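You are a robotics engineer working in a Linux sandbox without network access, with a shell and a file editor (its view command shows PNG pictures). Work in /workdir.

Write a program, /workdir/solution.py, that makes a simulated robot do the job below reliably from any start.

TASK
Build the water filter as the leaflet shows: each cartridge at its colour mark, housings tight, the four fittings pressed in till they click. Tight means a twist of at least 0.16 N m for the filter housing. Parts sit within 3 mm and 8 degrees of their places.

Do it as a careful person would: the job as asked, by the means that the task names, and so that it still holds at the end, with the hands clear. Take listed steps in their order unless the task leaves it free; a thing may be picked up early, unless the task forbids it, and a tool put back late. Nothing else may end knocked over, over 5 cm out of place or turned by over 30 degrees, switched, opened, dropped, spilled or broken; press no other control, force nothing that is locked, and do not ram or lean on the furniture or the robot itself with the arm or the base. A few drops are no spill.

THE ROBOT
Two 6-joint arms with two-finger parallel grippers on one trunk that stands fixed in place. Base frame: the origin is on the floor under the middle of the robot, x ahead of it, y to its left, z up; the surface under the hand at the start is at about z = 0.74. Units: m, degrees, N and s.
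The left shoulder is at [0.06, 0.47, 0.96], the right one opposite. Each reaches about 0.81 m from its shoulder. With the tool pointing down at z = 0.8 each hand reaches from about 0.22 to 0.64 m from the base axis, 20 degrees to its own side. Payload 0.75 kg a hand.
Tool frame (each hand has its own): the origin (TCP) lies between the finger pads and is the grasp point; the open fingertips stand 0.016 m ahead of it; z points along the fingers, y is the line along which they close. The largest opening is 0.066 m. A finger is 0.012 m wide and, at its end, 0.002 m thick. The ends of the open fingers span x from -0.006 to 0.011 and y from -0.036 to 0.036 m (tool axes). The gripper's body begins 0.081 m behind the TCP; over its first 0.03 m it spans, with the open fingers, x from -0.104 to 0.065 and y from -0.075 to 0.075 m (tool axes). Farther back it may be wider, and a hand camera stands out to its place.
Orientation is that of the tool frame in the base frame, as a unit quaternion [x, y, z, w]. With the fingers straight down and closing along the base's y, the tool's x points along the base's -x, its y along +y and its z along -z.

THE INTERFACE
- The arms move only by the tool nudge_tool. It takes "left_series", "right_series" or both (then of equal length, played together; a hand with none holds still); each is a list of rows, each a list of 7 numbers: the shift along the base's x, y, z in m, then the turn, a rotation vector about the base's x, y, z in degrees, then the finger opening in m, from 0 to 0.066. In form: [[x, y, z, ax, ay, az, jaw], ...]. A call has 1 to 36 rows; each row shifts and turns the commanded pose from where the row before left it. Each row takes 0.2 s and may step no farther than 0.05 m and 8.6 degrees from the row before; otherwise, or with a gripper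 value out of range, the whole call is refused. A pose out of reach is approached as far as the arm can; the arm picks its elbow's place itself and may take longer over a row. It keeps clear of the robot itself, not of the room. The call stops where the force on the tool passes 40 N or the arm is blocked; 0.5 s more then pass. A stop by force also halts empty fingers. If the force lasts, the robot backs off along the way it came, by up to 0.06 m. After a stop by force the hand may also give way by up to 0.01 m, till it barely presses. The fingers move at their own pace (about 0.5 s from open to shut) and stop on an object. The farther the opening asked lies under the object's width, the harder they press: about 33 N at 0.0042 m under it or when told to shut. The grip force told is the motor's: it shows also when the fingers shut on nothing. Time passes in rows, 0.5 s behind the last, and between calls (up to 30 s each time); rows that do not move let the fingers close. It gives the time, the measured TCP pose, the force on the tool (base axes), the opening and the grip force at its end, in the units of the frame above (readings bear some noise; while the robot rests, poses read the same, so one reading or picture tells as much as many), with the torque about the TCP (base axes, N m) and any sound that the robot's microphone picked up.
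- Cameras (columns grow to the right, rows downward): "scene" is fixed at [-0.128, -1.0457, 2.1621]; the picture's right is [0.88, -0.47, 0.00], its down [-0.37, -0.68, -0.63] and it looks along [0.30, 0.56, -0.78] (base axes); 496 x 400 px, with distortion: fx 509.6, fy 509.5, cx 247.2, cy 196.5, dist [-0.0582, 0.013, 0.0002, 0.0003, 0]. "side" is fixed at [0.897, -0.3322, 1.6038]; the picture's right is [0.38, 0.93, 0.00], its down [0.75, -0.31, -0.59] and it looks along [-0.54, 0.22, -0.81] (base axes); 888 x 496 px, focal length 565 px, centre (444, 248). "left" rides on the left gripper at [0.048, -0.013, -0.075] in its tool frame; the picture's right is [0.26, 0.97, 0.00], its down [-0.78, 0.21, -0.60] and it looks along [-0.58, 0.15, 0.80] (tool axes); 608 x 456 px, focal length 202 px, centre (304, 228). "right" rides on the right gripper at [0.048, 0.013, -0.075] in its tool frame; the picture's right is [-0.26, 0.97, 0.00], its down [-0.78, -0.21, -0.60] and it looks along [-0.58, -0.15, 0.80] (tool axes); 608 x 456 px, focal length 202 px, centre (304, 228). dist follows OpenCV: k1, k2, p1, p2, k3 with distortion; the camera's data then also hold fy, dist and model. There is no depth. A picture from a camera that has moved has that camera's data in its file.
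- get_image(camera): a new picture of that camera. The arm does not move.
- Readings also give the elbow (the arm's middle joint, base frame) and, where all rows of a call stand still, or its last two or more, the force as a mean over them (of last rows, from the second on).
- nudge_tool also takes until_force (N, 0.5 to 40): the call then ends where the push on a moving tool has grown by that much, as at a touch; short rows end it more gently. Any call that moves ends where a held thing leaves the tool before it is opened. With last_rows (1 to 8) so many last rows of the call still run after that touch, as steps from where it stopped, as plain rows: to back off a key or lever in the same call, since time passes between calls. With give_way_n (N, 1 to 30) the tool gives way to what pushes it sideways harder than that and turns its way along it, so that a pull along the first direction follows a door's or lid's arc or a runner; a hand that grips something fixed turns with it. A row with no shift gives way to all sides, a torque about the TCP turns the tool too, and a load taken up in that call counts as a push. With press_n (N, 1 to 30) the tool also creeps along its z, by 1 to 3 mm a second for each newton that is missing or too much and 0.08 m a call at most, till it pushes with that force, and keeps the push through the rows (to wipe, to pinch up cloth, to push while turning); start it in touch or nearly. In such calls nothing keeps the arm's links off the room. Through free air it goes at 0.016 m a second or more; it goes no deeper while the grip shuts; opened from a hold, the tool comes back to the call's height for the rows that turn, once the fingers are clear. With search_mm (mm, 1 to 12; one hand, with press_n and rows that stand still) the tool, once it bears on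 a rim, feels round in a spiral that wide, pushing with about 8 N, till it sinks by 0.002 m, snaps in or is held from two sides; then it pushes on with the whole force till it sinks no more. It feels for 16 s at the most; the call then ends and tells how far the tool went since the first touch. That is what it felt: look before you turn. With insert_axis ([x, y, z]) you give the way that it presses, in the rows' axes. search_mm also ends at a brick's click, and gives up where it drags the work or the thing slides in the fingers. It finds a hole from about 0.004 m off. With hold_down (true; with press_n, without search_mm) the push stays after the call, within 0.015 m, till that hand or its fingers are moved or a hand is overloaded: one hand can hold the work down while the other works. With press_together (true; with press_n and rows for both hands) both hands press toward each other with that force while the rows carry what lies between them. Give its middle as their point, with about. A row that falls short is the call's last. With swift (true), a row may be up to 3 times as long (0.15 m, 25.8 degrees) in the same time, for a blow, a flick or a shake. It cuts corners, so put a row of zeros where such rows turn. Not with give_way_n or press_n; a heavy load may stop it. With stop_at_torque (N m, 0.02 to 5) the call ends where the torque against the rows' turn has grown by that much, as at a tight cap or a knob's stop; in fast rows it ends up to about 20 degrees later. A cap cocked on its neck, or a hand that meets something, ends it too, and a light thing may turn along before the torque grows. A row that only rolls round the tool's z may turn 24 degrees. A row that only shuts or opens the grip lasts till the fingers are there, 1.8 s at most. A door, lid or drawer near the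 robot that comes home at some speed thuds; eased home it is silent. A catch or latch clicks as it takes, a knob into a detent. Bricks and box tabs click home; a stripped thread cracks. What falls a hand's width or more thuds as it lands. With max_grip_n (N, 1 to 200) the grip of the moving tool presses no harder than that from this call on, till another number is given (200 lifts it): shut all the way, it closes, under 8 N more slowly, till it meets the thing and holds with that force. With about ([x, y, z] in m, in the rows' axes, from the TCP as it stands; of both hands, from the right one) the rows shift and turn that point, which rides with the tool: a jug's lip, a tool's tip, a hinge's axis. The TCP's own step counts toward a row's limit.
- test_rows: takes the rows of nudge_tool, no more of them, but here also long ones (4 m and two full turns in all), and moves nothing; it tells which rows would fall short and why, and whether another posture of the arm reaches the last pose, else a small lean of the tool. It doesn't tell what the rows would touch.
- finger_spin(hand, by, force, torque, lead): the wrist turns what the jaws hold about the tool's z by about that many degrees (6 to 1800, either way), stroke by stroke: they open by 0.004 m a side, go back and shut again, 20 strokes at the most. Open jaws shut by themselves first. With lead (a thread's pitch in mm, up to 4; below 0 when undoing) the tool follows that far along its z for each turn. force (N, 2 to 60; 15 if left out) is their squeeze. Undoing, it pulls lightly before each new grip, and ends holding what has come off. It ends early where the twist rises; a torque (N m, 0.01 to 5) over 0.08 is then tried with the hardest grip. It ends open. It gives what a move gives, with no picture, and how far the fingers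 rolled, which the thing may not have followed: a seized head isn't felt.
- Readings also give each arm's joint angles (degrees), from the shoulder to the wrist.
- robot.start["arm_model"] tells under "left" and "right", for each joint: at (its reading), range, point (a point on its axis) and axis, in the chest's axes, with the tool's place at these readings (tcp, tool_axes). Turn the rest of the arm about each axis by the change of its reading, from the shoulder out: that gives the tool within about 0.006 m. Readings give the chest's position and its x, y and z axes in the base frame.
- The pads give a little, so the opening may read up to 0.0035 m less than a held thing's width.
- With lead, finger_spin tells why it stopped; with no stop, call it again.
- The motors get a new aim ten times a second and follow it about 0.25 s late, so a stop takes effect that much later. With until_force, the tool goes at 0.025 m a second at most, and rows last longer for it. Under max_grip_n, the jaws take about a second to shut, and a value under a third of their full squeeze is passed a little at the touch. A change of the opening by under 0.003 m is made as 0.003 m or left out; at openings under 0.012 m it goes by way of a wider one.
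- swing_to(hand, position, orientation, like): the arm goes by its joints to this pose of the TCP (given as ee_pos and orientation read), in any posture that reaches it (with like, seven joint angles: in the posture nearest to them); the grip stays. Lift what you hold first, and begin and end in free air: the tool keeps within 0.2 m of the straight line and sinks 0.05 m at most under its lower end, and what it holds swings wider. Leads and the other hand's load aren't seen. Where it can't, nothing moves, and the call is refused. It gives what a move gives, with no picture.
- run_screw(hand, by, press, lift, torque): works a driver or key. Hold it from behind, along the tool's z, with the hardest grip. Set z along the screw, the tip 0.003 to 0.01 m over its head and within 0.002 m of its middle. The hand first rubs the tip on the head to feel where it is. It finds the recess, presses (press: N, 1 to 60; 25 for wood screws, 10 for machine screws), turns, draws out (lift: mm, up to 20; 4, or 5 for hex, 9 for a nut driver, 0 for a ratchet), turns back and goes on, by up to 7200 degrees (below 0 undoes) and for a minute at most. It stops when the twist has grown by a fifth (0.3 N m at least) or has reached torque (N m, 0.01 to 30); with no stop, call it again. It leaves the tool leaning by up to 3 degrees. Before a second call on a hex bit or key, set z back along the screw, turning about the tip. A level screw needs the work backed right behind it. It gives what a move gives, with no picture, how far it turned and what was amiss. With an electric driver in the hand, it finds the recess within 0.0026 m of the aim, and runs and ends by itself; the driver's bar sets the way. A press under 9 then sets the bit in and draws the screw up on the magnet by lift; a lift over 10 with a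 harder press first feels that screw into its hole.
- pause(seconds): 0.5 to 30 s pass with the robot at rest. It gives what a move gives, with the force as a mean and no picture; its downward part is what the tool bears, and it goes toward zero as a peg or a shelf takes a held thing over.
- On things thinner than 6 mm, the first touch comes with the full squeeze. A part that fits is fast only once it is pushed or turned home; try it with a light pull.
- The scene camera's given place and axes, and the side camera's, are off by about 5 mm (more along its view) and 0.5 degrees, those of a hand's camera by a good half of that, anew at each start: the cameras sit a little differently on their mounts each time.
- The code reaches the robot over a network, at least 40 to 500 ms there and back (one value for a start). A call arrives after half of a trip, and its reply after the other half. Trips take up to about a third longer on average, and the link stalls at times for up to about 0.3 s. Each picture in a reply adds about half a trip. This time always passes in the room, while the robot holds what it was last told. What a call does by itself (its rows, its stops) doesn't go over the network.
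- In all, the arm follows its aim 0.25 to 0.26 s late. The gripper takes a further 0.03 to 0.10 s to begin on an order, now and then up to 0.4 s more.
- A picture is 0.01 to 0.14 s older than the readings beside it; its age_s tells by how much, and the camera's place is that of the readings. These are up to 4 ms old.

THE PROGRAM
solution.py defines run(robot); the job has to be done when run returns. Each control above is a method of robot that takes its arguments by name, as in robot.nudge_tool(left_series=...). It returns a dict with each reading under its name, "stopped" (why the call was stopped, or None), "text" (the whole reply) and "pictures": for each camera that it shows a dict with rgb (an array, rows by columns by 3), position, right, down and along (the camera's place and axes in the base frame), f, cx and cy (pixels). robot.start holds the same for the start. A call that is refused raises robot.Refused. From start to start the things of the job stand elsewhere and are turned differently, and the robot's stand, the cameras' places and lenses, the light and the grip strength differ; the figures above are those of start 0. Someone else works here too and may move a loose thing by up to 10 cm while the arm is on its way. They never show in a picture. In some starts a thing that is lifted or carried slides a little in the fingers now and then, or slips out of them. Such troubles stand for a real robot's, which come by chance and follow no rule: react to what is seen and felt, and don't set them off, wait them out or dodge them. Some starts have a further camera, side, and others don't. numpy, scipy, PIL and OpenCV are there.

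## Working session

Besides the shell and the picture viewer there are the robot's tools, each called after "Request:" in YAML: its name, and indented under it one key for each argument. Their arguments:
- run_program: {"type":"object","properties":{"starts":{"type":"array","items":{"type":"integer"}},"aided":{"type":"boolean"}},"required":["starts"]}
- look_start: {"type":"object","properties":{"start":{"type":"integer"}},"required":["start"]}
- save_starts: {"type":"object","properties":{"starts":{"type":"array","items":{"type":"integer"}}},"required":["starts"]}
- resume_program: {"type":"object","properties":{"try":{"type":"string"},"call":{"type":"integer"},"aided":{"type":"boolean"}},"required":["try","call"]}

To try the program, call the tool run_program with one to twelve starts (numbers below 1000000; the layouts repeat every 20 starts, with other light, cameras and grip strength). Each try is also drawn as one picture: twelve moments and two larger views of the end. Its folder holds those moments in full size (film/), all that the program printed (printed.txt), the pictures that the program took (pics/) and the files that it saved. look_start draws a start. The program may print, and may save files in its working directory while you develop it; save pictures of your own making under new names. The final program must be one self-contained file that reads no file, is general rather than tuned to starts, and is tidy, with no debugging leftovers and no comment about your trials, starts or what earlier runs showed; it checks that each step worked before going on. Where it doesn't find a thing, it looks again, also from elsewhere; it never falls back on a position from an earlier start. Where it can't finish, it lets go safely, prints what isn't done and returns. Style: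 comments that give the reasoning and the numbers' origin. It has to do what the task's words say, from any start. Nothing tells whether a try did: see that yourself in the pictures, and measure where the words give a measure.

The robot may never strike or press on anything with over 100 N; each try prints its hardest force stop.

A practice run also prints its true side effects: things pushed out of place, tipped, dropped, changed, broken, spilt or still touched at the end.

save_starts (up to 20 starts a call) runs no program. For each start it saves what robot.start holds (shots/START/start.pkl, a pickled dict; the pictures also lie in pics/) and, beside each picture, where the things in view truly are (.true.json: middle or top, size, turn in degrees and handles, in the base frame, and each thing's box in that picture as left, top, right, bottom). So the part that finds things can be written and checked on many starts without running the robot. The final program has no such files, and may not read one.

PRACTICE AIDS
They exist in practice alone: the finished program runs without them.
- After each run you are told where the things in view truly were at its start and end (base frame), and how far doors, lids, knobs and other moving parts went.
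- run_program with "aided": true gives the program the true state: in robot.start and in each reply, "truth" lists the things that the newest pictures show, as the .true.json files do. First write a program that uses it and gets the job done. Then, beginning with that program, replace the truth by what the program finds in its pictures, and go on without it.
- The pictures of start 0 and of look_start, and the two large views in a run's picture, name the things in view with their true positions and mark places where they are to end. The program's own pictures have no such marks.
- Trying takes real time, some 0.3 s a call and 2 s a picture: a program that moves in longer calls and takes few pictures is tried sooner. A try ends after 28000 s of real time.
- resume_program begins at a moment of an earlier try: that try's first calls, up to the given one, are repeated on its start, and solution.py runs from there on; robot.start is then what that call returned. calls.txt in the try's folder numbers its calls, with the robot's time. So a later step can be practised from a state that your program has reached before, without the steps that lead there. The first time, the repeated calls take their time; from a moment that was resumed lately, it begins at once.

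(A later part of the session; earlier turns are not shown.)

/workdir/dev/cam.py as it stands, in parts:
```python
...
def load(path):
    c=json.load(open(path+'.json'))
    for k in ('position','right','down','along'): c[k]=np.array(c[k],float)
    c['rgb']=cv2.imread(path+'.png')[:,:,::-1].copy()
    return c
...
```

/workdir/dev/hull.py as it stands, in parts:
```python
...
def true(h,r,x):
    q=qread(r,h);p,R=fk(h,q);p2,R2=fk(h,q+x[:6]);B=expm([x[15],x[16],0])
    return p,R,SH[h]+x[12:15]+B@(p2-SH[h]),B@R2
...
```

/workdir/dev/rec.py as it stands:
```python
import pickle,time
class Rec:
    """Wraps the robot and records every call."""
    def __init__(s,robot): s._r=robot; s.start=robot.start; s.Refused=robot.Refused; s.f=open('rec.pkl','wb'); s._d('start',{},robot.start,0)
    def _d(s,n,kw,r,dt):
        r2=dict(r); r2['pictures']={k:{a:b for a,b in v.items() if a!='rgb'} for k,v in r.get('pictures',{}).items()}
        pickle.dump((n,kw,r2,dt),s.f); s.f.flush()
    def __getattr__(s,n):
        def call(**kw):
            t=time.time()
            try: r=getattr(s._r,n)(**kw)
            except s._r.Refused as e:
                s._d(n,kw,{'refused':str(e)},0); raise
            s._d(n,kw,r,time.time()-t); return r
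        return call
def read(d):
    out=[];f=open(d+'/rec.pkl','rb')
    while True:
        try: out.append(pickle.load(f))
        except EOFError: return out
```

```bash
cd /workdir/dev; cat ba2.py fing.py armfit.py sheet.py zoom.py; python3 -c "
import pickle,numpy as np
np.set_printoptions(precision=4,suppress=True,linewidth=200)
d=pickle.load(open('ba2.pkl','rb'));print(type(d));print(d if len(str(d))<4000 else str(d)[:4000])"; cat ../shots/0/pics/000_scene.true.json | head -c 3000
```

```text
import sys;sys.path.insert(0,'/workdir/dev')
from geo import *
from kin import *
import pickle
np.set_printoptions(precision=2,suppress=True,linewidth=200)
g,Hs=pickle.load(open('dev/ba.pkl','rb'))
V=[]
for d in Hs:
    if d['sc']/d['n']<0.3: continue
    v=View(cam.load(d['file'][:-4])); v.__dict__.update(d); v.mask=fingermask(v); V.append(v)
g['wr']=0.012;g['wz']=g['dz']=0.7905
keys=[k for k in g if k not in('seri','dr')]
def design(h,q,C):
    p,Rt,A,O=fk(h,q,True); J=np.vstack([np.cross(A,C-O).T,A.T]);Z=np.zeros((3,3));I=np.eye(3)
    e=O[2];w=O[3];ms=[((O[1]+e)/2,0.8,2),((e+w)/2,0.8,4),(w+Rt[:,2]*0.09,0.9,6)]
    tau=np.array([sum(A[j]@np.cross(c-O[j],[0,0,-9.8*m]) for c,m,k in ms if j<k) for j in range(6)])
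    return J,np.c_[J,np.block([[Rt,Z],[Z,Rt]]),np.vstack([I,Z]),np.vstack([np.cross(I,C-SH[h]).T,I])[:,:2],(J*tau)[:,1:5]]
sd=np.r_[rad([1,1,1,3,3,3]),[.004]*3,[rad(.3)]*3,[.004]*3,[rad(.5)]*2,.003,.005,.02,.02]
def true(v,x):
    q=qread(v.read,v.hand);p,R=fk(v.hand,q);J,D=design(v.hand,q,v.C0)
    p0,Rt,A,O=fk(v.hand,q,True);e=O[2];w=O[3];ms=[((O[1]+e)/2,0.8,2),((e+w)/2,0.8,4),(w+Rt[:,2]*0.09,0.9,6)]
    tau=np.array([sum(A[j]@np.cross(c-O[j],[0,0,-9.8*m]) for c,m,k in ms if j<k) for j in range(6)])
    q2=q+x[:6];q2[1:5]+=x[17:21]*tau[1:5]
    p2,R2=fk(v.hand,q2);B=expm([x[15],x[16],0])
    C=p2+R2@(R.T@(v.C0-p)+x[6:9]);Rc=R2@expm(x[9:12])@R.T@v.R0
    return SH[v.hand]+x[12:15]+B@(C-SH[v.hand]),B@Rc
arms=sorted({(v.start,v.hand) for v in V});X={a:np.zeros(21) for a in arms};ng=len(keys)
for it in range(10):
    M=model(g);dP=[]
    for k in keys: h=dict(g);h[k]+=1e-5;dP.append((model(h)[0]-M[0])/1e-5)
    dP=np.stack(dP,-1);N=ng+21*len(arms);A=np.zeros((N,N));b=np.zeros(N);A[:ng,:ng]=np.eye(ng)/0.01**2;keep=[];dev=[]
    for i,a in enumerate(arms): s=slice(ng+21*i,ng+21*i+21);A[s,s]=np.diag(sd**-2.);b[s]=-X[a]/sd**2
    for v in V:
        a=(v.start,v.hand);i=arms.index(a);C,R=true(v,X[a]);x0=np.r_[C-v.C,logm(R@v.R.T)];dev.append(x0)
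        D=np.array([np.r_[c-C,logm(r@R.T)]/1e-5 for e in np.eye(21) for c,r in [true(v,X[a]+1e-5*e)]]).T
        I,pos,wt,J,G=measure(v,M,v.off,4,v.mask);Jg=np.einsum('ni,nik->nk',G,dP[I]);p=wt*np.exp(-0.5*(pos/1)**2);W=p/(p.sum(1,keepdims=True)+0.15);w=W.sum(1)/0.6**2;y=(W*pos).sum(1)/0.6**2
        Si=np.diag(([0.003**-2]*3+[rad(1)**-2]*3) if it<2 else [0.0003**-2]*3+[rad(.06)**-2]*3)
        F=np.zeros((len(I),N));F[:,:ng]=Jg;E=np.zeros((6,N));E[:,ng+21*i:ng+21*i+21]=D
        Hc=(J*w[:,None]).T@J+Si;Hg=(J*w[:,None]).T@F-Si@E;bc=J.T@y+Si@x0;Hi=np.linalg.inv(Hc)
        A+=(F*w[:,None]).T@F+E.T@Si@E-Hg.T@Hi@Hg;b+=F.T@y-E.T@Si@x0-Hg.T@Hi@bc;keep.append((Hi,Hg,bc))
    d=np.linalg.solve(A,b)
    for v,(Hi,Hg,bc) in zip(V,keep): v.move(Hi@(bc-Hg@d))
    for k,x in zip(keys,d): g[k]+=x
    for i,a in enumerate(arms): X[a]=X[a]+d[ng+21*i:ng+21*i+21]
print(np.std(dev,0)*([1000]*3+[57.3]*3));print({k:round(float(x)*1000,1) for k,x in g.items()})
for a in arms: print(a,X[a]*([57.3]*6+[1000]*3+[57.3]*3+[1000]*3+[57.3]*6))
pickle.dump((g,X),open('dev/ba2.pkl','wb'))
import sys;sys.path.insert(0,'/workdir/dev')
from geo import *
from kin import *
import pickle
np.set_printoptions(precision=2,suppress=True,linewidth=200)
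g,Hs=pickle.load(open('dev/ba.pkl','rb'));g,X=pickle.load(open('dev/ba2.pkl','rb'))
V=[];cnt={}
for d in Hs:
    a=(d['start'],d['hand']);cnt[a]=cnt.get(a,0)+1
    if cnt[a] in(4,) or cnt[a]>8: continue
    v=View(cam.load(d['file'][:-4]));r=d['read'];h=d['hand'];v.a=a;v.wd=r[h+'_grip_width']
    R=Rot.from_quat(r[h+'_orientation']).as_matrix();p=np.array(r[h+'_ee_pos'])
    v.cin=R.T@(v.C-p);v.rin=R.T@v.R;V.append(v)
for a in X:
    print(a,np.mean([v.cin for v in V if v.a==a],0)*1000,np.std([v.cin for v in V if v.a==a],0)*1000,np.mean([v.rin for v in V if v.a==a],0).T.ravel().round(4).tolist(),[v.wd for v in V if v.a==a][:4])
for v in V:
    v.C=np.mean([u.cin for u in V if u.a==v.a],0)+X[v.a][6:9];v.R=expm(X[v.a][9:12])@v.rin;v.C0=v.C.copy()
v=[v for v in V if v.a==(0,'right')][0]
def back(v,uv,y): d=v.R@np.r_[(np.array(uv)-v.c)/v.f,1];return v.C+d*(y-v.C[1])/d[1]
print(back(v,(370.5,172.5),0.033)*1000,back(v,(371,192),0.033)*1000,back(v,(422,279),0.033)*1000,back(v,(239,204.5),-0.033)*1000,back(v,(246.5,219.5),-0.033)*1000,back(v,(236.5,279),-0.033)*1000)
# edges: tip, inner rear edge, outer edge ; y measured outward from the inner face
pr=np.array([ [8,0,16],[-4,0,16], [-4,0,16],[-14,0,-20], [8,1,16],[14,14,-15] ])/1000.
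pr[0]=back(v,(370.5,172.5),0.033)-[0,0.033,0];pr[1]=pr[2]=back(v,(371,192),0.033)-[0,0.033,0];pr[3]=back(v,(410,258),0.033)-[0,0.033,0]
pr[4]=pr[0];d1=v.R@np.r_[(np.array([430,178.5])-v.c)/v.f,1];v3=[u for u in V if u.a==(0,'right')][2]
n1=np.cross(d1,pr[4]+[0,.033,0]-v.C);n2=np.cross(v3.R@np.r_[(np.array([430,211])-v.c)/v.f,1],v3.R@np.r_[(np.array([327,182.5])-v.c)/v.f,1]);dd=unit(np.cross(n1,n2));pr[5]=pr[4]-dd*np.sign(dd[2])*0.035
print(pr*1000)
def pts(pr,w):
    P,T,O=[],[],[]
    for s in (1,-1):
        for k,(n,o) in enumerate(((5,[0,-.3,1]),(12,[-1,-1,0]),(12,[1,.3,.3]))):
            f=np.linspace(.2,.8,n)[:,None] if k==0 else np.linspace(.08,1,n)[:,None];a,b=pr[2*k],pr[2*k+1]
            P.append((a+(b-a)*f+[0,w/2,0])*[1,s,1]);T.append(np.tile((b-a)*[1,s,1],(n,1)));O.append(np.tile(np.array(o)*[1,s,1],(n,1)))
    return np.vstack(P),np.vstack(T),np.vstack(O)
arms=list(X);D={a:np.zeros(3) for a in arms};p0=pr.copy()
for it,sig in enumerate((3,3,2,2,1.5,1,1,1,.7,.7)):
    N=18+3*len(arms);A=np.diag(np.r_[[0.002**-2]*18,[0.0005**-2]*(N-18)]);b=A@np.r_[(p0-pr).ravel(),-np.concatenate([D[a] for a in arms])];res=[]
    for v in V:
        v.C=v.C0+D[v.a];P,T,O=pts(pr,v.wd);uv,n,G=lines(v,P,T,O);s,q=profiles(v.img,uv,n,6)
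        pos,wt=peaks(s,gaussian_filter1d(q.mean(2),1.5,axis=1,order=1)*2,np.full(len(P),0.04))
        J=np.zeros((len(P),N));i=18+3*arms.index(v.a);J[:,i:i+3]=-G
        for k in range(18): J[:,k]=((pts(pr+np.eye(18)[k].reshape(6,3)*1e-5,v.wd)[0]-P)*G).sum(1)/1e-5
        p=wt*np.exp(-.5*(pos/sig)**2);W=p/(p.sum(1,keepdims=True)+.15);A+=(J*W.sum(1)[:,None]).T@J/0.5;b+=J.T@(W*pos).sum(1)/.5;res.append((W.sum(1),(W*pos).sum(1),(W*pos**2).sum(1)))
    d=np.linalg.solve(A,b);pr=pr+d[:18].reshape(6,3)
    for i,a in enumerate(arms): D[a]=D[a]+d[18+3*i:21+3*i]
print(pr*1000);print({a:D[a]*1000 for a in D});r=np.mean(res,0);print(r[0],r[1]/r[0],(r[2]/r[0])**.5)
import sys;sys.path.insert(0,'/workdir/dev')
from edge import *
from kin import *
import pickle,rec
np.set_printoptions(precision=2,suppress=True,linewidth=200)
g,Hs=pickle.load(open('dev/ba.pkl','rb'))
def design(h,q,C,R,sg,rd):
    p,Rt,A,O=fk(h,q,True); J=np.vstack([np.cross(A,C-O).T,A.T])
    e=O[2];w=O[3]
    ms=[((O[1]+e)/2,0.8,2),((e+w)/2,0.8,4),(w+Rt[:,2]*0.09,0.9,6)]
    tau=np.array([sum(A[j]@np.cross(c-O[j],[0,0,-9.8*m]) for c,m,k in ms if j<k) for j in range(6)])
    F=np.array(rd[h+'_contact_force']);T=np.array(rd[h+'_wrist_torque']); tf=jac(h,q).T@np.r_[F,T]
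    Z=np.zeros((3,3));I=np.eye(3)
    X={'off':(J,np.full(6,rad(3))),'mount':(np.block([[Rt,Z],[Z,Rt]]),np.r_[[0.004]*3,[rad(.4)]*3]),
       'base':(np.vstack([I,Z]),np.full(3,0.005)),
       'brot':(np.vstack([np.cross(I,C-SH[h]).T,I])[:,:2],np.full(2,rad(0.5))),
       'sag':((J*tau)[:,1:5],np.array([0.003,0.005,0.03,0.03])),
       'gain':(J*(q-rad([0,25,80,0,50,0])),np.full(6,0.02)),
       'len':(np.vstack([np.c_[unit(e-O[1]),unit(w-e)],np.zeros((3,2))]),np.full(2,0.003)),
       'lash':(J*sg,np.full(6,rad(0.5))),
       'gsign':((J*np.tanh(tau/0.05))[:,3:5],np.full(2,rad(1))),
       'fric':(J*tf,np.array([0.003,0.003,0.005,0.03,0.03,0.03])),
       'sin':(np.c_[J*np.sin(q),J*np.cos(q)],np.full(12,rad(.5)))}
    return X
D={}
for s in (0,3,7,1031):
  L=rec.read(f'runs/005_start{s}')
  for h in SH:
    V=[v for v in Hs if v['start']==s and v['hand']==h and v['sc']/v['n']>0.3]
    sgs={};r=L[0][2]; p=np.array(r[h+'_ee_pos']);R=Rot.from_quat(r[h+'_orientation']).as_matrix();qc=qread(r,h);sg=np.zeros(6)
    for n,kw,r,dt in L[1:]:
        if n=='nudge_tool' and h+'_series' in kw:
            for row in kw[h+'_series']:
                p=p+row[:3];R=Rot.from_rotvec(row[3:6],degrees=True).as_matrix()@R
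                q=ik(h,p,R,qc);sg=np.clip(sg+(q-qc)/rad(.5),-1,1);qc=q
            sgs[r['time']]=sg
    D[s,h]=[(design(h,qread(v['read'],h),v['C'],v['R'],sgs[v['read']['time']],v['read']),np.r_[v['C']-v['C0'],logm(v['R']@v['R0'].T)],np.linalg.inv(v['H'])) for v in V]
def run(keys,show=False):
    RR=[]
    for k,d in D.items():
        sd=np.concatenate([d[0][0][x][1] for x in keys]);Js=[np.hstack([X[x][0] for x in keys]) for X,_,_ in d]
        Ws=[np.linalg.inv(2*C+np.diag([0.0003**2]*3+[rad(.05)**2]*3)) for _,_,C in d]
        A=np.diag(sd**-2.)+sum(J.T@W@J for J,W in zip(Js,Ws));b=sum(J.T@W@y for J,W,(_,y,_) in zip(Js,Ws,d))
        RR+=[y-J@np.linalg.solve(A-J.T@W@J,b-J.T@W@y) for J,W,(_,y,_) in zip(Js,Ws,d)]
        x=np.linalg.solve(A,b)
        if show:
            i=0;o=[]
            for n in keys: m=len(d[0][0][n][1]);o.append(n+str(x[i:i+m]*(1000 if n in('base','len') else [1000]*3+[57.3]*3 if n=='mount' else 57.3)));i+=m
            print(k,*o)
    RR=np.array(RR)*([1000]*3+[57.3]*3);print(keys,'LOO rms',RR.std(0),'med',np.median(abs(RR),0)*1.48)
B=['off','mount','base']
run(B)
for x in ('brot','sag','gain','len','lash','gsign','fric','sin'): run(B+[x])
for x in ('brot','gain','len','lash','gsign','fric','sin'): run(B+['sag',x])
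run(B+['sag','lash','gsign'],True)
run(B+['sag','lash','gsign','fric','len','brot','gain'])
import sys
from PIL import Image, ImageDraw
# usage: sheet.py out cols scale files...
out,cols,sc=sys.argv[1],int(sys.argv[2]),float(sys.argv[3]); fs=sys.argv[4:]
ims=[Image.open(f).convert('RGB') for f in fs]
w,h=int(ims[0].width*sc),int(ims[0].height*sc)
W=Image.new('RGB',(w*cols,h*((len(ims)+cols-1)//cols)))
for i,(im,f) in enumerate(zip(ims,fs)):
    im=im.resize((w,h),Image.LANCZOS); ImageDraw.Draw(im).text((3,3),f.split('/')[-1],fill=(255,255,0))
    W.paste(im,((i%cols)*w,(i//cols)*h))
W.save(out)
import sys,cv2,numpy as np
# usage: zoom.py out cols  file x0 y0 x1 y1 scale  ...
out,cols=sys.argv[1],int(sys.argv[2]);a=sys.argv[3:];T=[]
for i in range(0,len(a),6):
    f=a[i];x0,y0,x1,y1=map(int,a[i+1:i+5]);s=float(a[i+5])
    im=cv2.resize(cv2.imread(f)[y0:y1,x0:x1],None,fx=s,fy=s,interpolation=cv2.INTER_CUBIC)
    g=50 if s<4 else 20
    for x in range((x0//g+1)*g,x1,g): X=int((x-x0+.5)*s); cv2.line(im,(X,0),(X,8),(0,255,255)); cv2.putText(im,str(x),(X-10,20),0,0.35,(0,255,255))
    for y in range((y0//g+1)*g,y1,g): Y=int((y-y0+.5)*s); cv2.line(im,(0,Y),(8,Y),(0,255,255)); cv2.putText(im,str(y),(10,Y+4),0,0.35,(0,255,255))
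    T.append(im)
H=max(t.shape[0] for t in T);W=max(t.shape[1] for t in T)
O=np.zeros((H*((len(T)+cols-1)//cols),W*cols,3),np.uint8)
for i,t in enumerate(T): O[(i//cols)*H:(i//cols)*H+t.shape[0],(i%cols)*W:(i%cols)*W+t.shape[1]]=t
cv2.imwrite(out,O)
<class 'tuple'>
({'bx0': np.float64(-0.038943130572477114), 'bx1': np.float64(0.2485260575689633), 'by0': np.float64(-0.4161424801602643), 'by1': np.float64(0.4151688839542665), 'mx0': np.float64(0.10898153149403174), 'mx1': np.float64(0.23618803893886328), 'my0': np.float64(-0.16515055987032834), 'my1': np.float64(0.1642537217278319), 'mr': np.float64(0.024531276303836367), 'mz': np.float64(0.7824351364929094), 'nx': np.float64(0.1891080741372034), 'ny': np.float64(0.02761223918689682), 'pitch': np.float64(0.08706686038162285), 'nr': np.float64(0.019821547034639585), 'nz': np.float64(0.8042992866592499), 'nro': np.float64(0.02296251171490795), 'gr': np.float64(0.005765062886563182), 'gz': np.float64(0.8072548856516193), 's1x': np.float64(0.12920302723493957), 's1y': np.float64(0.07177588143479097), 's2x': np.float64(0.12917194636766008), 's2y': np.float64(-0.016330833374515095), 'sz': np.float64(0.798601572269613), 'sr': np.float64(0.009096495829725722), 'sh': np.float64(0.004146167123514654), 's3x': np.float64(0.2033835219451426), 's3y': np.float64(-0.13245282451232582), 's3z': np.float64(0.798013354885222), 's3r': np.float64(0.010485254169468236), 's3h': np.float64(0.005591562938338146), 'wx': np.float64(0.141120011197443), 'wy': np.float64(-0.13235246398664283), 'wz': np.float64(0.791149202633096), 'wr': np.float64(0.011942672307235907), 'dr': 0.013, 'dz': np.float64(0.7916651028041488), 'sero': np.float64(0.027890563786202374), 'seri': 0.024}, {(0, 'left'): array([ 0.0022,  0.0035, -0.0007, -0.0085,  0.002 , -0.0173,  0.004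 , -0.0017,  0.0006, -0.0031,  0.0021, -0.0004,  0.0029,  0.0018,  0.0034, -0.0045,  0.0037, -0.0002,  0.0009,  0.004 ,  0.0012]), (0, 'right'): array([-0.0053, -0.0054,  0.001 ,  0.0197, -0.0291,  0.0841,  0.0026, -0.0003,  0.0012,  0.0004, -0.0012,  0.001 , -0.0045, -0.0023,  0.0028,  0.0003,  0.0082, -0.0002,  0.0003,  0.0007,  0.0035]), (3, 'left'): array([ 0.0063,  0.0115, -0.0079, -0.0189, -0.0273, -0.0326, -0.002 ,  0.0025,  0.005 ,  0.0002,  0.0054, -0.0005, -0.0066,  0.0014,  0.0035, -0.0015,  0.0013, -0.0002, -0.0007, -0.0001, -0.0012]), (3, 'right'): array([ 0.0186,  0.01  ,  0.0021, -0.0633, -0.0111, -0.0115,  0.003 , -0.0009,  0.0033,  0.0012,  0.0015,  0.    , -0.0015,  0.0031,  0.0019, -0.0034, -0.0072, -0.0001, -0.    ,  0.0012, -0.0005]), (7, 'left'): array([-0.0052,  0.0119, -0.0054,  0.0153,  0.0121,  0.054 , -0.0033,  0.0002,  0.0009,  0.0006,  0.002 ,  0.0004,  0.0013, -0.0006,  0.0021, -0.0015,  0.0014, -0.0001, -0.0016, -0.0028, -0.0033]), (7, 'right'): array([-0.0318,  0.0008, -0.0158,  0.0933, -0.0145,  0.0128, -0.0018, -0.0004, -0.0006,  0.0016,  0.0002, -0.0001, -0.0052, -0.0047,  0.0018,  0.0038,  0.0088, -0.0005,  0.0023, -0.0041, -0.0022]), (1031, 'left'): array([ 0.0002,  0.0023, -0.0115, -0.0051,  0.0103, -0.0365, -0.0037,  0.0028,  0.0064, -0.0016,  0.0051, -0.0007,  0.0011,  0.0017,  0.0034, -0.0012,  0.0133, -0.0003, -0.0002, -0.0026,  0.0005]), (1031, 'right'): array([ 0.0019,  0.0132, -0.001 , -0.005 , -0.0492,  0.0428, -0.002 , -0.0006,  0.0008, -0.0006,  0.0028,  0.0005, -0.0073, -0.0009,  0.0036, -0.0003, -0.0067, -0.0004,  0.0016,  0.0023, -0.002 ])})
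{"time_s": 0.0, "things": [{"name": "housing seal", "centre": [0.321, -0.002, 0.765], "size": [0.056, 0.056, 0.008], "yaw": -90.0, "tilt": 0, "foot_top_z": [0.761, 0.769], "box": [210, 189, 224, 202]}, {"name": "white sediment cartridge", "centre": [0.425, 0.189, 0.793], "size": [0.038, 0.038, 0.084], "yaw": 14.0, "tilt": 0, "foot_top_z": [0.751, 0.835], "box": [216, 136, 225, 157]}, {"name": "blue end plug", "centre": [0.3, 0.262, 0.763], "size": [0.026, 0.026, 0.024], "yaw": -130.0, "tilt": 0, "foot_top_z": [0.751, 0.775], "box": [180, 146, 186, 153]}, {"name": "housing seal", "centre": [0.321, -0.09, 0.765], "size": [0.056, 0.056, 0.008], "yaw": -90.0, "tilt": 0, "foot_top_z": [0.761, 0.769], "box": [233, 208, 238, 219]}, {"name": "black carbon cartridge", "centre": [0.409, 0.321, 0.793], "size": [0.038, 0.038, 0.084], "yaw": 151.0, "tilt": 0, "foot_top_z": [0.751, 0.835], "box": [197, 115, 208, 137]}, {"name": "blue end plug", "centre": [0.364, 0.055, 0.763], "size": [0.026, 0.026, 0.024], "yaw": -105.0, "tilt": 0, "foot_top_z": [0.751, 0.775], "box": [218, 176, 226, 184]}, {"name": "housing seal", "centre": [0.321, -0.178, 0.765], "size": [0.056, 0.056, 0.008], "yaw": -90.0, "tilt": 0, "foot_top_z": [0.761, 0.769], "box": [234, 224, 250, 240]}, {"name": "orange scale cartridge", "centre": [0.431, 0.128, 0.793], "size": [0.038, 0.038, 0.084], "yaw": -18.0, "tilt": 0, "foot_top_z": [0.751, 0.835], "box": [224, 151, 235, 167]}, {"name": "blue end plug", "centre": [0.387, 0.249, 0.763], "size": [0.026, 0.026, 0.024], "yaw": 130.0, "tilt": 0, "foot_top_z": [0.751, 0.775], "box": [202, 141, 208, 148]}, {"name": "filter housing", "centre": [0.504, 0.13, 0.779], "size": [0.056, 0.056, 0.098], "yaw": -89.0, "tilt": 91, "foot_top_z": [0.739, 0.818], "box": [235, 140, 260, 159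]}, {"name": "filter housing", "centre": [0.539, 0.252, 0.779], "size": [0.056, 0.056, 0.098], "yaw": -1.0, "tilt": 91, "foot_top_z": [0.741, 0.816], "box": [235, 121, 251, 141]}, {"name": "filter housing", "centre": [0.469, -0.311, 0.779], "size": [0.056, 0.056, 0.098], "yaw": 57.0, "tilt": 91, "foot_top_z": [0.739, 0.818], "box": [285, 232, 316, 251]}, {"name": "chrome spout", "centre": [0.511, -0.43, 0.822], "size": [0.079, 0.018, 0.146], "yaw": -90.0, "tilt": 4, "foot_top_z": [0.746, 0.898], "box": [322, 240, 345, 262]}, {"name": "black handwheel", "centre": [0.386, -0.117, 0.761], "size": [0.03, 0.03, 0.02], "yaw": -110.0, "tilt": 0, "foot_top_z": [0.751, 0.771], "box": [246, 207, 255, 218]}, {"name": "inlet elbow", "centre": [0.326, -0.454, 0.759], "size": [0.016, 0.033, 0.041], "yaw": 94.0, "tilt": 90, "foot_top_z": [0.751, 0.767], "box": [278, 293, 292, 306]}, {"name": "flow meter", "centre": [0.367, -0.317, 0.769], "size": [0.032, 0.032, 0.036], "yaw": 68.0, "tilt": 0, "foot_top_z": [0.751, 0.787], "box": [269, 251, 279, 261]}]}
```

View /workdir/shots/0/pics/000_side.png

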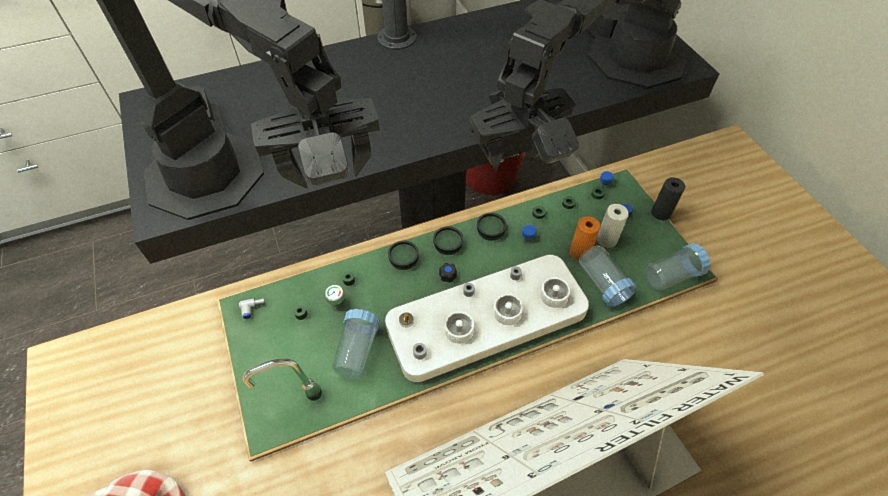

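View /workdir/shots/0/pics/000_scene.png

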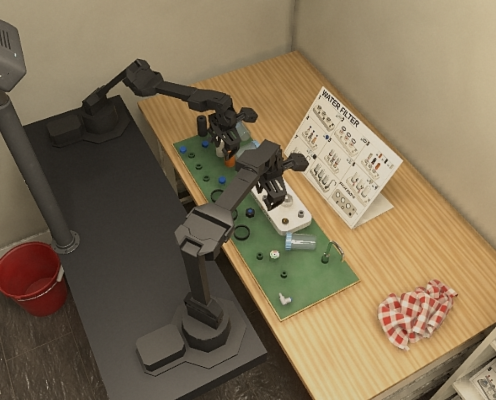

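View /workdir/start0/pics/000_side.png

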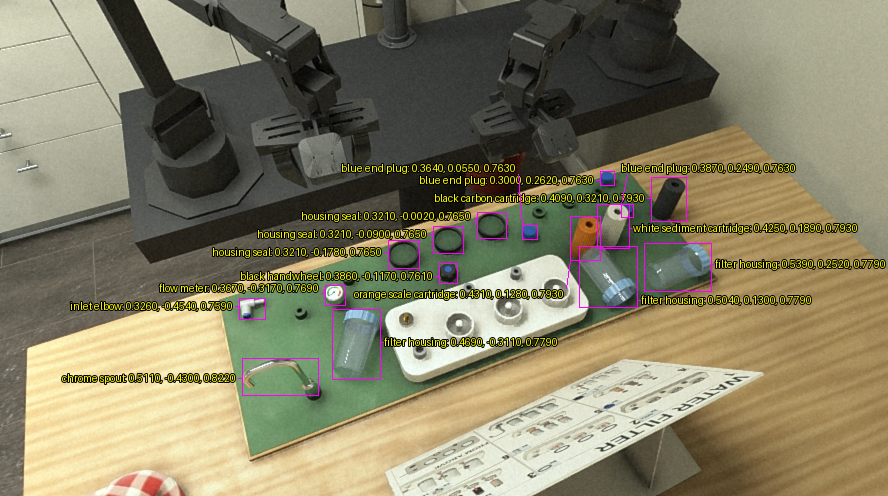

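```bash
cd /workdir; ls runs/005_start0 runs/005_start0/pics | head -70 | tr '\n' ' '; python3 - <<'E'
import json,numpy as np
for s in range(20):
    T={}
    for c in ('scene','side','left','right'):
        for o in json.load(open(f'shots/{s}/pics/000_{c}.true.json'))['things']: T[tuple(o['centre'])]=o
    off=np.mean([k for k,o in T.items() if o['name']=='housing seal'],0)
    short={'white sediment cartridge':'Cw','black carbon cartridge':'Cb','orange scale cartridge':'Co','blue end plug':'P','filter housing':'H','chrome spout':'S','black handwheel':'W','inlet elbow':'E','flow meter':'M'}
    out=[]
    for k,o in sorted(T.items(),key=lambda t:t[1]['name']):
        if o['name'] in short and o['name']!='chrome spout':
            n=short[o['name']]
            out.append('%s(%.0f,%.0f%s)'%(n,k[0]*100,k[1]*100,'' if o['tilt']<3 else ' t%d y%d'%(o['tilt'],o['yaw'])))
    print(s,'off %.2f %.2f'%tuple(off[:2]),' '.join(out))
E
```

```text
runs/005_start0: calls.txt film film.png log.txt pics printed.txt rec.pkl solution.py  runs/005_start0/pics: 000_left.json 000_left.png 000_right.json 000_right.png 000_scene.json 000_scene.png 000_side.json 000_side.png 006_left.json 006_left.png 009_left.json 009_left.png 011_left.json 011_left.png 014_left.json 014_left.png 018_left.json 018_left.png 020_left.json 020_left.png 023_left.json 023_left.png 025_left.json 025_left.png 028_left.json 028_left.png 030_left.json 030_left.png 033_left.json 033_left.png 035_left.json 035_left.png 037_left.json 037_left.png 041_left.json 041_left.png 044_left.json 044_left.png 046_left.json 046_left.png 049_left.json 049_left.png 051_left.json 051_left.png 054_left.json 054_left.png 056_left.json 056_left.png 059_left.json 059_left.png 061_left.json 061_left.png 064_left.json 064_left.png 066_left.json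 066_left.png 069_left.json 069_left.png 071_left.json 0 off 0.32 -0.09 Cb(41,32) W(39,-12) P(30,26) P(36,6) P(39,25) H(50,13 t91 y-89) H(54,25 t91 y-1) H(47,-31 t91 y57) M(37,-32) E(33,-45 t90 y94) Co(43,13) Cw(42,19)
1 off 0.32 0.11 Cb(41,47) W(40,2) P(33,26) P(63,37 t180 y168) P(45,31) H(51,34) H(56,44 t90 y-98) H(63,-30 t91 y124) M(56,-9) E(35,-16 t90 y124) Co(39,29) Cw(41,40)
2 off 0.32 0.06 Cb(41,54 t90 y0) W(42,-25) P(36,21) P(64,42 t180 y-7) P(31,35 t56 y22) H(51,28) H(51,38) H(54,-16 t91 y48) M(36,-9) E(38,-3 t90 y-171) Co(41,28) Cw(44,37)
3 off 0.42 -0.09 Cb(53,28) W(56,-39) P(44,16) P(50,4) P(40,22) H(61,14) H(61,23 t91 y36) H(72,-32 t91 y28) M(48,-14) E(50,-7 t90 y-157) Co(39,12) Cw(51,18)
4 off 0.32 0.06 Cb(38,46) W(40,9) P(29,31) P(37,40) P(45,41) H(49,32 t91 y61) H(56,37 t90 y-89) H(46,-24 t91 y-53) M(37,-32) E(45,-16 t90 y72) Co(39,29) Cw(41,35)
5 off 0.32 0.01 Cb(42,41) W(47,-19) P(44,23) P(31,25) P(33,18) H(51,24) H(50,32 t91 y30) H(56,-21 t90 y50) M(37,-18) E(47,-27 t90 y-89) Co(38,18) Cw(38,31)
6 off 0.37 0.06 Cb(47,45) W(32,-23 t27 y27) P(41,37) P(47,33) P(34,40) H(58,30 t91 y-2) H(61,39 t93 y76) H(56,-16) M(40,-31) E(50,-18 t90 y71) Co(44,26) Cw(52,38)
7 off 0.32 0.11 Cb(30,47) W(35,-27) P(58,33) P(35,39) P(64,38 t180 y-83) H(51,34) H(51,44) H(47,-12 t91 y38) M(37,-22) E(55,-19 t90 y1) Co(41,32) Cw(41,40)
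8 off 0.32 0.01 Cb(39,40) W(33,-33) P(39,26) P(45,33) P(38,21) H(54,23 t91 y-40) H(53,36 t91 y33) H(48,-24 t91 y-26) M(58,-23) E(41,-35 t90 y9) Co(39,14) Cw(44,26)
9 off 0.42 0.06 Cb(49,46) W(66,-19) P(64,35) P(42,34) P(39,39) H(61,28) H(58,42 t91 y76) H(56,-26 t91 y0) M(58,-19) E(50,15 t90 y-67) Co(53,29) Cw(51,35)
10 off 0.32 -0.09 Cb(36,31) W(34,-33) P(36,14) P(31,19) P(30,26) H(56,18 t92 y44) H(55,26 t92 y86) H(51,-32 t91 y-6) M(33,-26) E(45,-38 t90 y146) Co(38,4) Cw(38,20)
11 off 0.42 -0.04 Cb(53,37) W(51,-30) P(50,8) P(50,18) P(55,18) H(64,20 t91 y31) H(61,28) H(67,-31 t90 y-144) M(38,-19) E(41,-36 t90 y90) Co(44,12) Cw(55,27)
12 off 0.32 -0.04 Cb(34,36) W(38,-25) P(35,13) P(59,22 t90 y90) P(35,29) H(51,18) H(51,28) H(55,-28 t92 y101) M(45,-33) E(43,-27 t90 y141) Co(41,18) Cw(41,27)
13 off 0.37 0.11 Cb(35,49) W(35,-7) P(43,27) P(68,40 t180 y171) P(36,41) H(55,34 t91 y-20) H(56,44) H(56,-12) M(48,-18) E(50,-27 t90 y-90) Co(38,33) Cw(43,41)
14 off 0.37 0.01 Cb(49,49 t90 y1) W(43,-1) P(41,21) P(46,35) P(54,32) H(52,23 t91 y177) H(64,29 t82 y51) H(57,-24 t91 y-77) M(35,-26) E(50,-30 t90 y179) Co(46,22) Cw(44,30)
15 off 0.37 0.11 Cb(44,51) W(43,-21) P(39,33) P(31,35 t90 y-93) P(34,41) H(63,35 t102 y35) H(59,45 t91 y20) H(48,-13 t91 y71) M(61,-22) E(51,-25 t90 y-177) Co(46,32) Cw(43,42)
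16 off 0.37 0.06 Cb(40,47) W(44,5) P(43,19) P(64,30 t56 y-167) P(38,37) H(56,28) H(54,39 t91 y-37) H(53,-22 t91 y-13) M(68,-21 t180 y-171) E(38,-23 t90 y11) Co(39,29) Cw(48,33)
17 off 0.42 0.11 Cb(45,59 t90 y3) W(50,-26) P(36,36 t90 y-87) P(39,26) P(51,44) H(61,34) H(59,43 t91 y-40) H(53,-15 t91 y43) M(68,-16) E(68,-20 t99 y18) Co(48,28) Cw(50,38)
18 off 0.42 -0.04 Cb(43,36) W(51,-41) P(44,26) P(65,30) P(39,22) H(64,18 t92 y63) H(59,29 t91 y34) H(61,-27 t91 y15) M(67,-34) E(49,5 t90 y137) Co(49,16) Cw(51,25)
19 off 0.42 -0.04 Cb(41,37) W(49,-13) P(38,17) P(44,19) P(39,27) H(64,22 t90 y67) H(61,28) H(61,-26) M(52,-32) E(45,-37 t90 y-172) Co(53,20) Cw(50,26)
```

```bash
cd /workdir; python3 - <<'E'
import pickle,numpy as np
np.set_printoptions(precision=4,suppress=True,linewidth=200)
s=pickle.load(open('shots/3/start.pkl','rb'))
print([k for k in s])
print(s['arm_model'])
print({k:v for k,v in s['pictures']['left'].items() if k!='rgb'})
for n in list(range(20)):
    s=pickle.load(open(f'shots/{n}/start.pkl','rb')); print(n,s['left_ee_pos'],s['right_ee_pos'],s['left_joint angles'],s['chest position'], s['pictures']['scene']['position'])
import sys;sys.path.insert(0,'dev');import rec
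L=rec.read('runs/005_start0')
for n,kw,r,dt in L[1:9]: print(n,list(r), r['text'][:600])
E
cat runs/005_start0/calls.txt | head; cat dev/fric.py
```

```text
['stopped', 'text', 'time', 'left_ee_pos', 'left_orientation', 'left_contact_force', 'left_wrist_torque', 'left_grip_width', 'left_finger_force', 'left_joint angles', 'left_elbow', 'right_ee_pos', 'right_orientation', 'right_contact_force', 'right_wrist_torque', 'right_grip_width', 'right_finger_force', 'right_joint angles', 'right_elbow', 'chest position', 'chest axes', 'pictures', 'arm_model']
{'left': {'at': [61.6, 23.92, 0.0, 60.44, 0.11, 96.99, 61.27], 'range': [[-175.0, 175.0], [-104.0, 70.0], [0.0, 0.0], [2.0, 178.0], [-175.0, 175.0], [-105.0, 126.0], [-175.0, 175.0]], 'point': [[0.06, 0.47, -0.048], [0.06, 0.47, 0.0], [0.06, 0.47, 0.0], [0.1438, 0.3151, 0.2501], [0.2384, 0.14, 0.2697], [0.2858, 0.0525, 0.2795], [0.2844, 0.0546, 0.1748]], 'axis': [[0.0, 0.0, -1.0], [0.8796, 0.4756, 0.0], [0.0, 0.0, 0.0], [0.8796, 0.4756, 0.0], [-0.4733, 0.8754, -0.0982], [0.8797, 0.4755, -0.0019], [0.0129, -0.0199, 0.9997]], 'slides': [False, False, False, False, False, False, False], 'tcp': [0.2832, 0.0565, 0.0799], 'tool_axes': [[-0.9999, 0.0051, 0.0122], [0.0053, 0.9998, 0.0198], [-0.0121, 0.0199, -0.9997]]}, 'right': {'at': [39.08, 1.48, 0.0, 81.34, 0.06, 98.22, 38.92], 'range': [[-175.0, 175.0], [-104.0, 70.0], [0.0, 0.0], [2.0, 178.0], [-175.0, 175.0], [-105.0, 126.0], [-175.0, 175.0]], 'point': [[0.06, -0.47, -0.0481], [0.06, -0.47, 0.0], [0.06, -0.47, 0.0], [0.1122, -0.4276, 0.2984], [0.2663, -0.3025, 0.3234], [0.3433, -0.24, 0.3359], [0.3417, -0.2411, 0.2311]], 'axis': [[0.0, 0.0, 1.0], [-0.6304, 0.7763, 0.0], [0.0, 0.0, 0.0], [-0.6304, 0.7763, 0.0], [0.7702, 0.6254, 0.125], [-0.6305, 0.7762, 0.001], [-0.0147, -0.0106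, -0.9998]], 'slides': [False, False, False, False, False, False, False], 'tcp': [0.3404, -0.2421, 0.1362], 'tool_axes': [[-0.9999, -0.002, 0.0139], [-0.0022, 0.9999, -0.0106], [-0.0139, -0.0106, -0.9998]]}}
{'position': array([0.2355, 0.0426, 1.1142]), 'right': array([-0.2512,  0.9677,  0.0208]), 'down': array([0.7839, 0.1908, 0.5909]), 'along': array([ 0.5679,  0.1647, -0.8065]), 'f': 202.5, 'cx': 304.0, 'cy': 228.0, 'age_s': 0.037}
0 [0.3523, 0.0079, 0.9691] [0.3492, -0.28, 1.0388] [57.7, 45.1, 0.0, 37.4, 0.0, 99.1, 57.4] [-0.0001, 0.0001, 0.9601] [-0.128  -1.0457  2.1621]
1 [0.3614, 0.2098, 1.0412] [0.3412, -0.0866, 0.9712] [40.8, 8.4, 0.0, 83.0, 0.1, 89.9, 40.6] [-0.0001, 0.0001, 0.96] [ 0.0267 -0.6613  1.9971]
2 [0.3289, 0.1302, 1.0153] [0.335, -0.1092, 0.9725] [51.6, 15.6, 0.0, 77.8, 0.1, 87.9, 51.5] [0.0, -0.0, 0.9599] [ 0.861  -0.0815  1.6888]
3 [0.2832, 0.0565, 1.0399] [0.3405, -0.2417, 1.0963] [61.6, 23.9, 0.0, 60.4, 0.1, 97.0, 61.3] [0.0, 0.0002, 0.96] [ 0.3399 -0.768   1.4951]
4 [0.3296, 0.1279, 0.9949] [0.2736, -0.0935, 1.087] [51.8, 16.5, 0.0, 80.5, 0.0, 84.4, 51.5] [0.0001, -0.0001, 0.96] [0.5988 0.5988 1.6168]
5 [0.3235, 0.1435, 1.0049] [0.3068, -0.1757, 1.0893] [51.1, 13.1, 0.0, 83.5, 0.0, 84.8, 50.8] [-0.0002, -0.0001, 0.9597] [0.6008 0.5846 1.5857]
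6 [0.2642, 0.1197, 1.0654] [0.274, -0.0915, 1.0894] [59.7, 10.0, 0.0, 76.2, 0.0, 95.1, 59.5] [0.0002, -0.0, 0.96] [0.3255 0.6941 1.5421]
7 [0.2932, 0.1994, 1.1011] [0.388, -0.1511, 0.9714] [49.2, 0.9, 0.0, 81.2, 0.0, 99.1, 49.1] [-0.0002, 0.0001, 0.9599] [-0.2501 -0.3214  1.3952]
8 [0.3857, 0.1582, 0.9721] [0.3966, -0.231, 1.0169] [43.7, 20.2, 0.0, 79.3, 0.1, 81.8, 43.5] [0.0001, -0.0002, 0.9599] [ 0.2232 -0.7118  1.3983]
9 [0.3809, 0.1697, 0.9719] [0.3246, -0.1395, 1.0555] [43.1, 18.0, 0.0, 82.6, 0.1, 80.7, 42.8] [0.0001, -0.0003, 0.96] [ 0.7391 -0.3502  1.6585]
10 [0.3515, 0.0157, 0.9696] [0.3233, -0.2649, 1.0872] [57.3, 42.4, 0.0, 42.3, 0.0, 96.8, 57.0] [0.0001, -0.0002, 0.96] [ 0.0212 -0.7736  1.3655]
11 [0.3466, 0.0638, 0.9718] [0.3103, -0.1697, 1.0719] [54.8, 30.0, 0.0, 63.5, -0.1, 87.7, 54.5] [0.0001, -0.0, 0.96] [ 0.0769 -0.7058  1.3764]
12 [0.3487, 0.0512, 0.9712] [0.382, -0.2996, 1.0988] [55.4, 33.0, 0.0, 58.6, 0.1, 89.8, 55.0] [-0.0, 0.0, 0.96] [ 0.0082 -0.6772  1.9252]
13 [0.3636, 0.2067, 1.0468] [0.2748, -0.0891, 1.081] [40.9, 9.0, 0.0, 81.0, 0.0, 91.1, 40.8] [0.0001, -0.0, 0.96] [ 0.661  -0.3496  1.6659]
14 [0.3348, 0.1128, 1.0067] [0.3241, -0.1401, 1.0328] [52.4, 19.4, 0.0, 73.8, 0.0, 88.1, 52.2] [-0.0002, 0.0001, 0.96] [ 0.5702 -0.6305  1.519 ]
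15 [0.3096, 0.1729, 1.0927] [0.3319, -0.1179, 0.9967] [50.0, 6.9, 0.0, 75.1, 0.0, 99.2, 49.8] [0.0001, -0.0001, 0.9601] [0.8336 0.7614 1.4267]
16 [0.2632, 0.1218, 1.0809] [0.3192, -0.1518, 1.0585] [59.7, 9.8, 0.0, 73.5, 0.0, 98.0, 59.5] [0.0001, 0.0001, 0.9601] [0.229  0.6994 1.5646]
17 [0.354, 0.2216, 0.9996] [0.2717, -0.0961, 1.057] [40.1, 6.6, 0.0, 93.3, 0.1, 81.3, 40.0] [-0.0, 0.0, 0.9601] [0.7902 0.7016 1.6516]
18 [0.3439, 0.0798, 1.034] [0.3388, -0.2459, 1.0827] [53.9, 27.0, 0.0, 56.6, 0.0, 97.8, 53.7] [-0.0001, 0.0001, 0.9601] [ 0.7981 -0.5758  1.5449]
19 [0.3405, 0.0932, 0.9713] [0.3062, -0.1766, 1.058] [53.4, 24.1, 0.0, 73.3, 0.0, 83.9, 53.1] [0.0, 0.0, 0.9599] [ 0.481  -0.7609  1.4159]
nudge_tool ['stopped', 'text', 'time', 'left_ee_pos', 'left_orientation', 'left_contact_force', 'left_wrist_torque', 'left_grip_width', 'left_finger_force', 'left_joint angles', 'left_elbow', 'right_ee_pos', 'right_orientation', 'right_contact_force', 'right_wrist_torque', 'right_grip_width', 'right_finger_force', 'right_joint angles', 'right_elbow', "left joints allow a turn about the tool's z of", 'chest position', 'chest axes', 'truth', 'pictures'] time: 3.2
left_ee_pos: [0.3018, 0.4677, 1.06]
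left_orientation: [-0.001, 1.0, -0.01, 0.0]
left_contact_force: [3.0, 0.3, 0.0]
left_wrist_torque: [0.02, -0.04, 0.08]
left_grip_width: 0.066
left_finger_force: 0.0
left_joint angles: [-0.3, -22.1, 0.0, 112.3, 1.1, 90.0, -0.3]
left_elbow: [0.0022, 0.47, 1.2601]
right_ee_pos: [0.3492, -0.28, 1.0387]
right_orientation: [-0.001, 1.0, -0.006, -0.009]
right_contact_force: [0.4, 0.6, 0.1]
right_wrist_torque: [0.0, 0.0, 0.0]
right_grip_width: 0.066
right_finger_force: 0.0
right_joint angles: [33.3, -1.6, 0.0, 96.1, 0.0, 86.8, 33.1]
right_elbow: [0.1029, -
nudge_tool ['stopped', 'text', 'time', 'left_ee_pos', 'left_orientation', 'left_contact_force', 'left_wrist_torque', 'left_grip_width', 'left_finger_force', 'left_joint angles', 'left_elbow', 'right_ee_pos', 'right_orientation', 'right_contact_force', 'right_wrist_torque', 'right_grip_width', 'right_finger_force', 'right_joint angles', 'right_elbow', "right joints allow a turn about the tool's z of", 'chest position', 'chest axes', 'truth', 'pictures'] time: 5.1
left_ee_pos: [0.3016, 0.4679, 1.0601]
left_orientation: [0.0, 1.0, -0.01, 0.0]
left_contact_force: [3.2, -0.7, 0.8]
left_wrist_torque: [0.06, -0.01, 0.05]
left_grip_width: 0.066
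left_finger_force: 0.0
left_joint angles: [-0.5, -22.2, 0.0, 112.3, 1.2, 90.0, -0.6]
left_elbow: [0.0021, 0.4691, 1.2599]
right_ee_pos: [0.3039, -0.4687, 1.0518]
right_orientation: [0.0, 1.0, 0.004, 0.0]
right_contact_force: [2.6, 0.1, 1.4]
right_wrist_torque: [-0.01, -0.03, -0.06]
right_grip_width: 0.066
right_finger_force: 0.1
right_joint angles: [-0.1, -21.7, 0.0, 113.5, 0.5, 88.3, -0.2]
right_elbow: [0.00
nudge_tool ['stopped', 'text', 'time', 'left_ee_pos', 'left_orientation', 'left_contact_force', 'left_wrist_torque', 'left_grip_width', 'left_finger_force', 'left_joint angles', 'left_elbow', 'right_ee_pos', 'right_orientation', 'right_contact_force', 'right_wrist_torque', 'right_grip_width', 'right_finger_force', 'right_joint angles', 'right_elbow', "left joints allow a turn about the tool's z of", 'chest position', 'chest axes', 'truth', 'pictures'] time: 8.2
left_ee_pos: [0.3581, 0.0619, 1.0032]
left_orientation: [0.173, 0.985, -0.005, -0.004]
left_contact_force: [-3.8, 5.6, -1.0]
left_wrist_torque: [0.01, 0.02, -0.01]
left_grip_width: 0.066
left_finger_force: 0.1
left_joint angles: [53.6, 31.1, 0.0, 55.7, 0.7, 93.2, 33.7]
left_elbow: [0.1822, 0.3039, 1.1859]
right_ee_pos: [0.3023, -0.4688, 1.0517]
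right_orientation: [-0.001, 1.0, 0.004, 0.0]
right_contact_force: [2.7, 0.8, 2.2]
right_wrist_torque: [-0.02, 0.07, -0.03]
right_grip_width: 0.066
right_finger_force: 0.1
right_joint angles: [-0.1, -22.1, 0.0, 113.8, 0.5, 88.3, -0.3]
right_elb
nudge_tool ['stopped', 'text', 'time', 'left_ee_pos', 'left_orientation', 'left_contact_force', 'left_mean force', 'left_wrist_torque', 'left_grip_width', 'left_finger_force', 'left_joint angles', 'left_elbow', 'right_ee_pos', 'right_orientation', 'right_contact_force', 'right_mean force', 'right_wrist_torque', 'right_grip_width', 'right_finger_force', 'right_joint angles', 'right_elbow', "left joints allow a turn about the tool's z of", 'chest position', 'chest axes', 'truth', 'pictures'] time: 9.9
left_ee_pos: [0.3588, 0.0607, 1.0039]
left_orientation: [0.173, 0.985, -0.004, -0.005]
left_contact_force: [-4.3, 7.0, -1.5]
left_mean force: [-4.38, 6.24, -2.33]
left_wrist_torque: [-0.01, -0.02, -0.02]
left_grip_width: 0.066
left_finger_force: 0.0
left_joint angles: [53.6, 31.6, 0.0, 54.7, 0.7, 93.9, 33.7]
left_elbow: [0.183, 0.3029, 1.1839]
right_ee_pos: [0.3022, -0.4688, 1.0515]
right_orientation: [-0.001, 1.0, 0.004, 0.0]
right_contact_force: [2.6, -0.3, 1.6]
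right_mean force: [2.96, 0.11, 1.63]
right_wrist_torque: [-0.01, 0.04, -0.01]
right_grip_width: 0.066
right_finger_force:
get_image ['stopped', 'text', 'taken', 'truth', 'pictures'] taken
nudge_tool ['stopped', 'text', 'time', 'left_ee_pos', 'left_orientation', 'left_contact_force', 'left_mean force', 'left_wrist_torque', 'left_grip_width', 'left_finger_force', 'left_joint angles', 'left_elbow', 'right_ee_pos', 'right_orientation', 'right_contact_force', 'right_mean force', 'right_wrist_torque', 'right_grip_width', 'right_finger_force', 'right_joint angles', 'right_elbow', "left joints allow a turn about the tool's z of", 'chest position', 'chest axes', 'truth', 'pictures'] time: 12.5
left_ee_pos: [0.3591, 0.0605, 1.004]
left_orientation: [0.173, 0.985, -0.004, -0.004]
left_contact_force: [-1.9, 3.3, -0.8]
left_mean force: [-2.04, 3.73, -0.92]
left_wrist_torque: [-0.01, 0.04, -0.09]
left_grip_width: 0.0451
left_finger_force: 0.1
left_joint angles: [53.6, 31.7, 0.0, 54.6, 0.7, 93.8, 33.7]
left_elbow: [0.1839, 0.3021, 1.1839]
right_ee_pos: [0.3019, -0.4688, 1.0513]
right_orientation: [-0.001, 1.0, 0.004, 0.0]
right_contact_force: [2.9, -0.2, 1.4]
right_mean force: [2.9, 0.2, 1.29]
right_wrist_torque: [0.03, 0.03, -0.01]
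right_grip_width: 0.066
right_finger_force: 0
get_image ['stopped', 'text', 'taken', 'truth', 'pictures'] taken
nudge_tool ['stopped', 'text', 'time', 'left_ee_pos', 'left_orientation', 'left_contact_force', 'left_mean force', 'left_wrist_torque', 'left_grip_width', 'left_finger_force', 'left_joint angles', 'left_elbow', 'right_ee_pos', 'right_orientation', 'right_contact_force', 'right_mean force', 'right_wrist_torque', 'right_grip_width', 'right_finger_force', 'right_joint angles', 'right_elbow', "left joints allow a turn about the tool's z of", 'chest position', 'chest axes', 'truth', 'pictures'] time: 15.0
left_ee_pos: [0.3595, 0.0604, 1.0037]
left_orientation: [0.173, 0.985, -0.003, -0.003]
left_contact_force: [-1.7, 2.4, -1.3]
left_mean force: [-2.27, 3.11, -0.95]
left_wrist_torque: [0.01, 0.06, -0.03]
left_grip_width: 0.025
left_finger_force: 0.1
left_joint angles: [53.6, 31.7, 0.0, 54.6, 0.6, 93.8, 33.7]
left_elbow: [0.1839, 0.3021, 1.1839]
right_ee_pos: [0.3016, -0.469, 1.051]
right_orientation: [-0.001, 1.0, 0.004, 0.0]
right_contact_force: [2.3, -0.1, 0.9]
right_mean force: [2.53, 0.22, 0.99]
right_wrist_torque: [0.01, 0.03, 0.0]
right_grip_width: 0.066
right_finger_force: 0.0

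1 3.2 s nudge_tool
2 5.1 s nudge_tool
3 8.2 s nudge_tool
4 9.9 s nudge_tool
5 10.3 s get_image
6 12.5 s nudge_tool
7 12.9 s get_image
8 15.0 s nudge_tool
9 15.4 s get_image
10 17.5 s nudge_tool
import sys;sys.path.insert(0,'dev')
import rec,numpy as np
from kin import *
np.set_printoptions(precision=2,suppress=True,linewidth=200)
for d in sys.argv[1:]:
  L=rec.read(d)
  for h in SH:
    r=L[0][2]; p=np.array(r[h+'_ee_pos']);R=Rot.from_quat(r[h+'_orientation']).as_matrix();qc=qread(r,h);X=[]
    for n,kw,r,dt in L[1:]:
        if n=='nudge_tool' and h+'_series' in kw:
            for row in kw[h+'_series']:
                p=p+row[:3];R=Rot.from_rotvec(row[3:6],degrees=True).as_matrix()@R
                qc=ik(h,p,R,qc)
            qn=ik(h,np.array(r[h+'_ee_pos']),Rot.from_quat(r[h+'_orientation']).as_matrix(),qc)
            X.append([np.degrees(qc-qn),-jac(h,qn).T@np.r_[r[h+'_contact_force'],r[h+'_wrist_torque']]])
    X=np.array(X)[-37:-1]
    o=[]
    for j in range(6):
        k=np.polyfit(X[:,0,j],X[:,1,j],1);o.append('j%d k=%.2f c=%.2f rms=%.2f [%.2f %.2f]'%(j,k[0],k[1],np.std(X[:,1,j]-np.polyval(k,X[:,0,j])),*np.percentile(X[:,1,j],[3,97])))
    print(d[-8:],h,*o,sep=' | ')
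    if d.endswith('t0') and h=='right': print(np.c_[X[:,0,1],X[:,1,1],X[:,0,2],X[:,1,2],X[:,0,0],X[:,1,0]].T)
```

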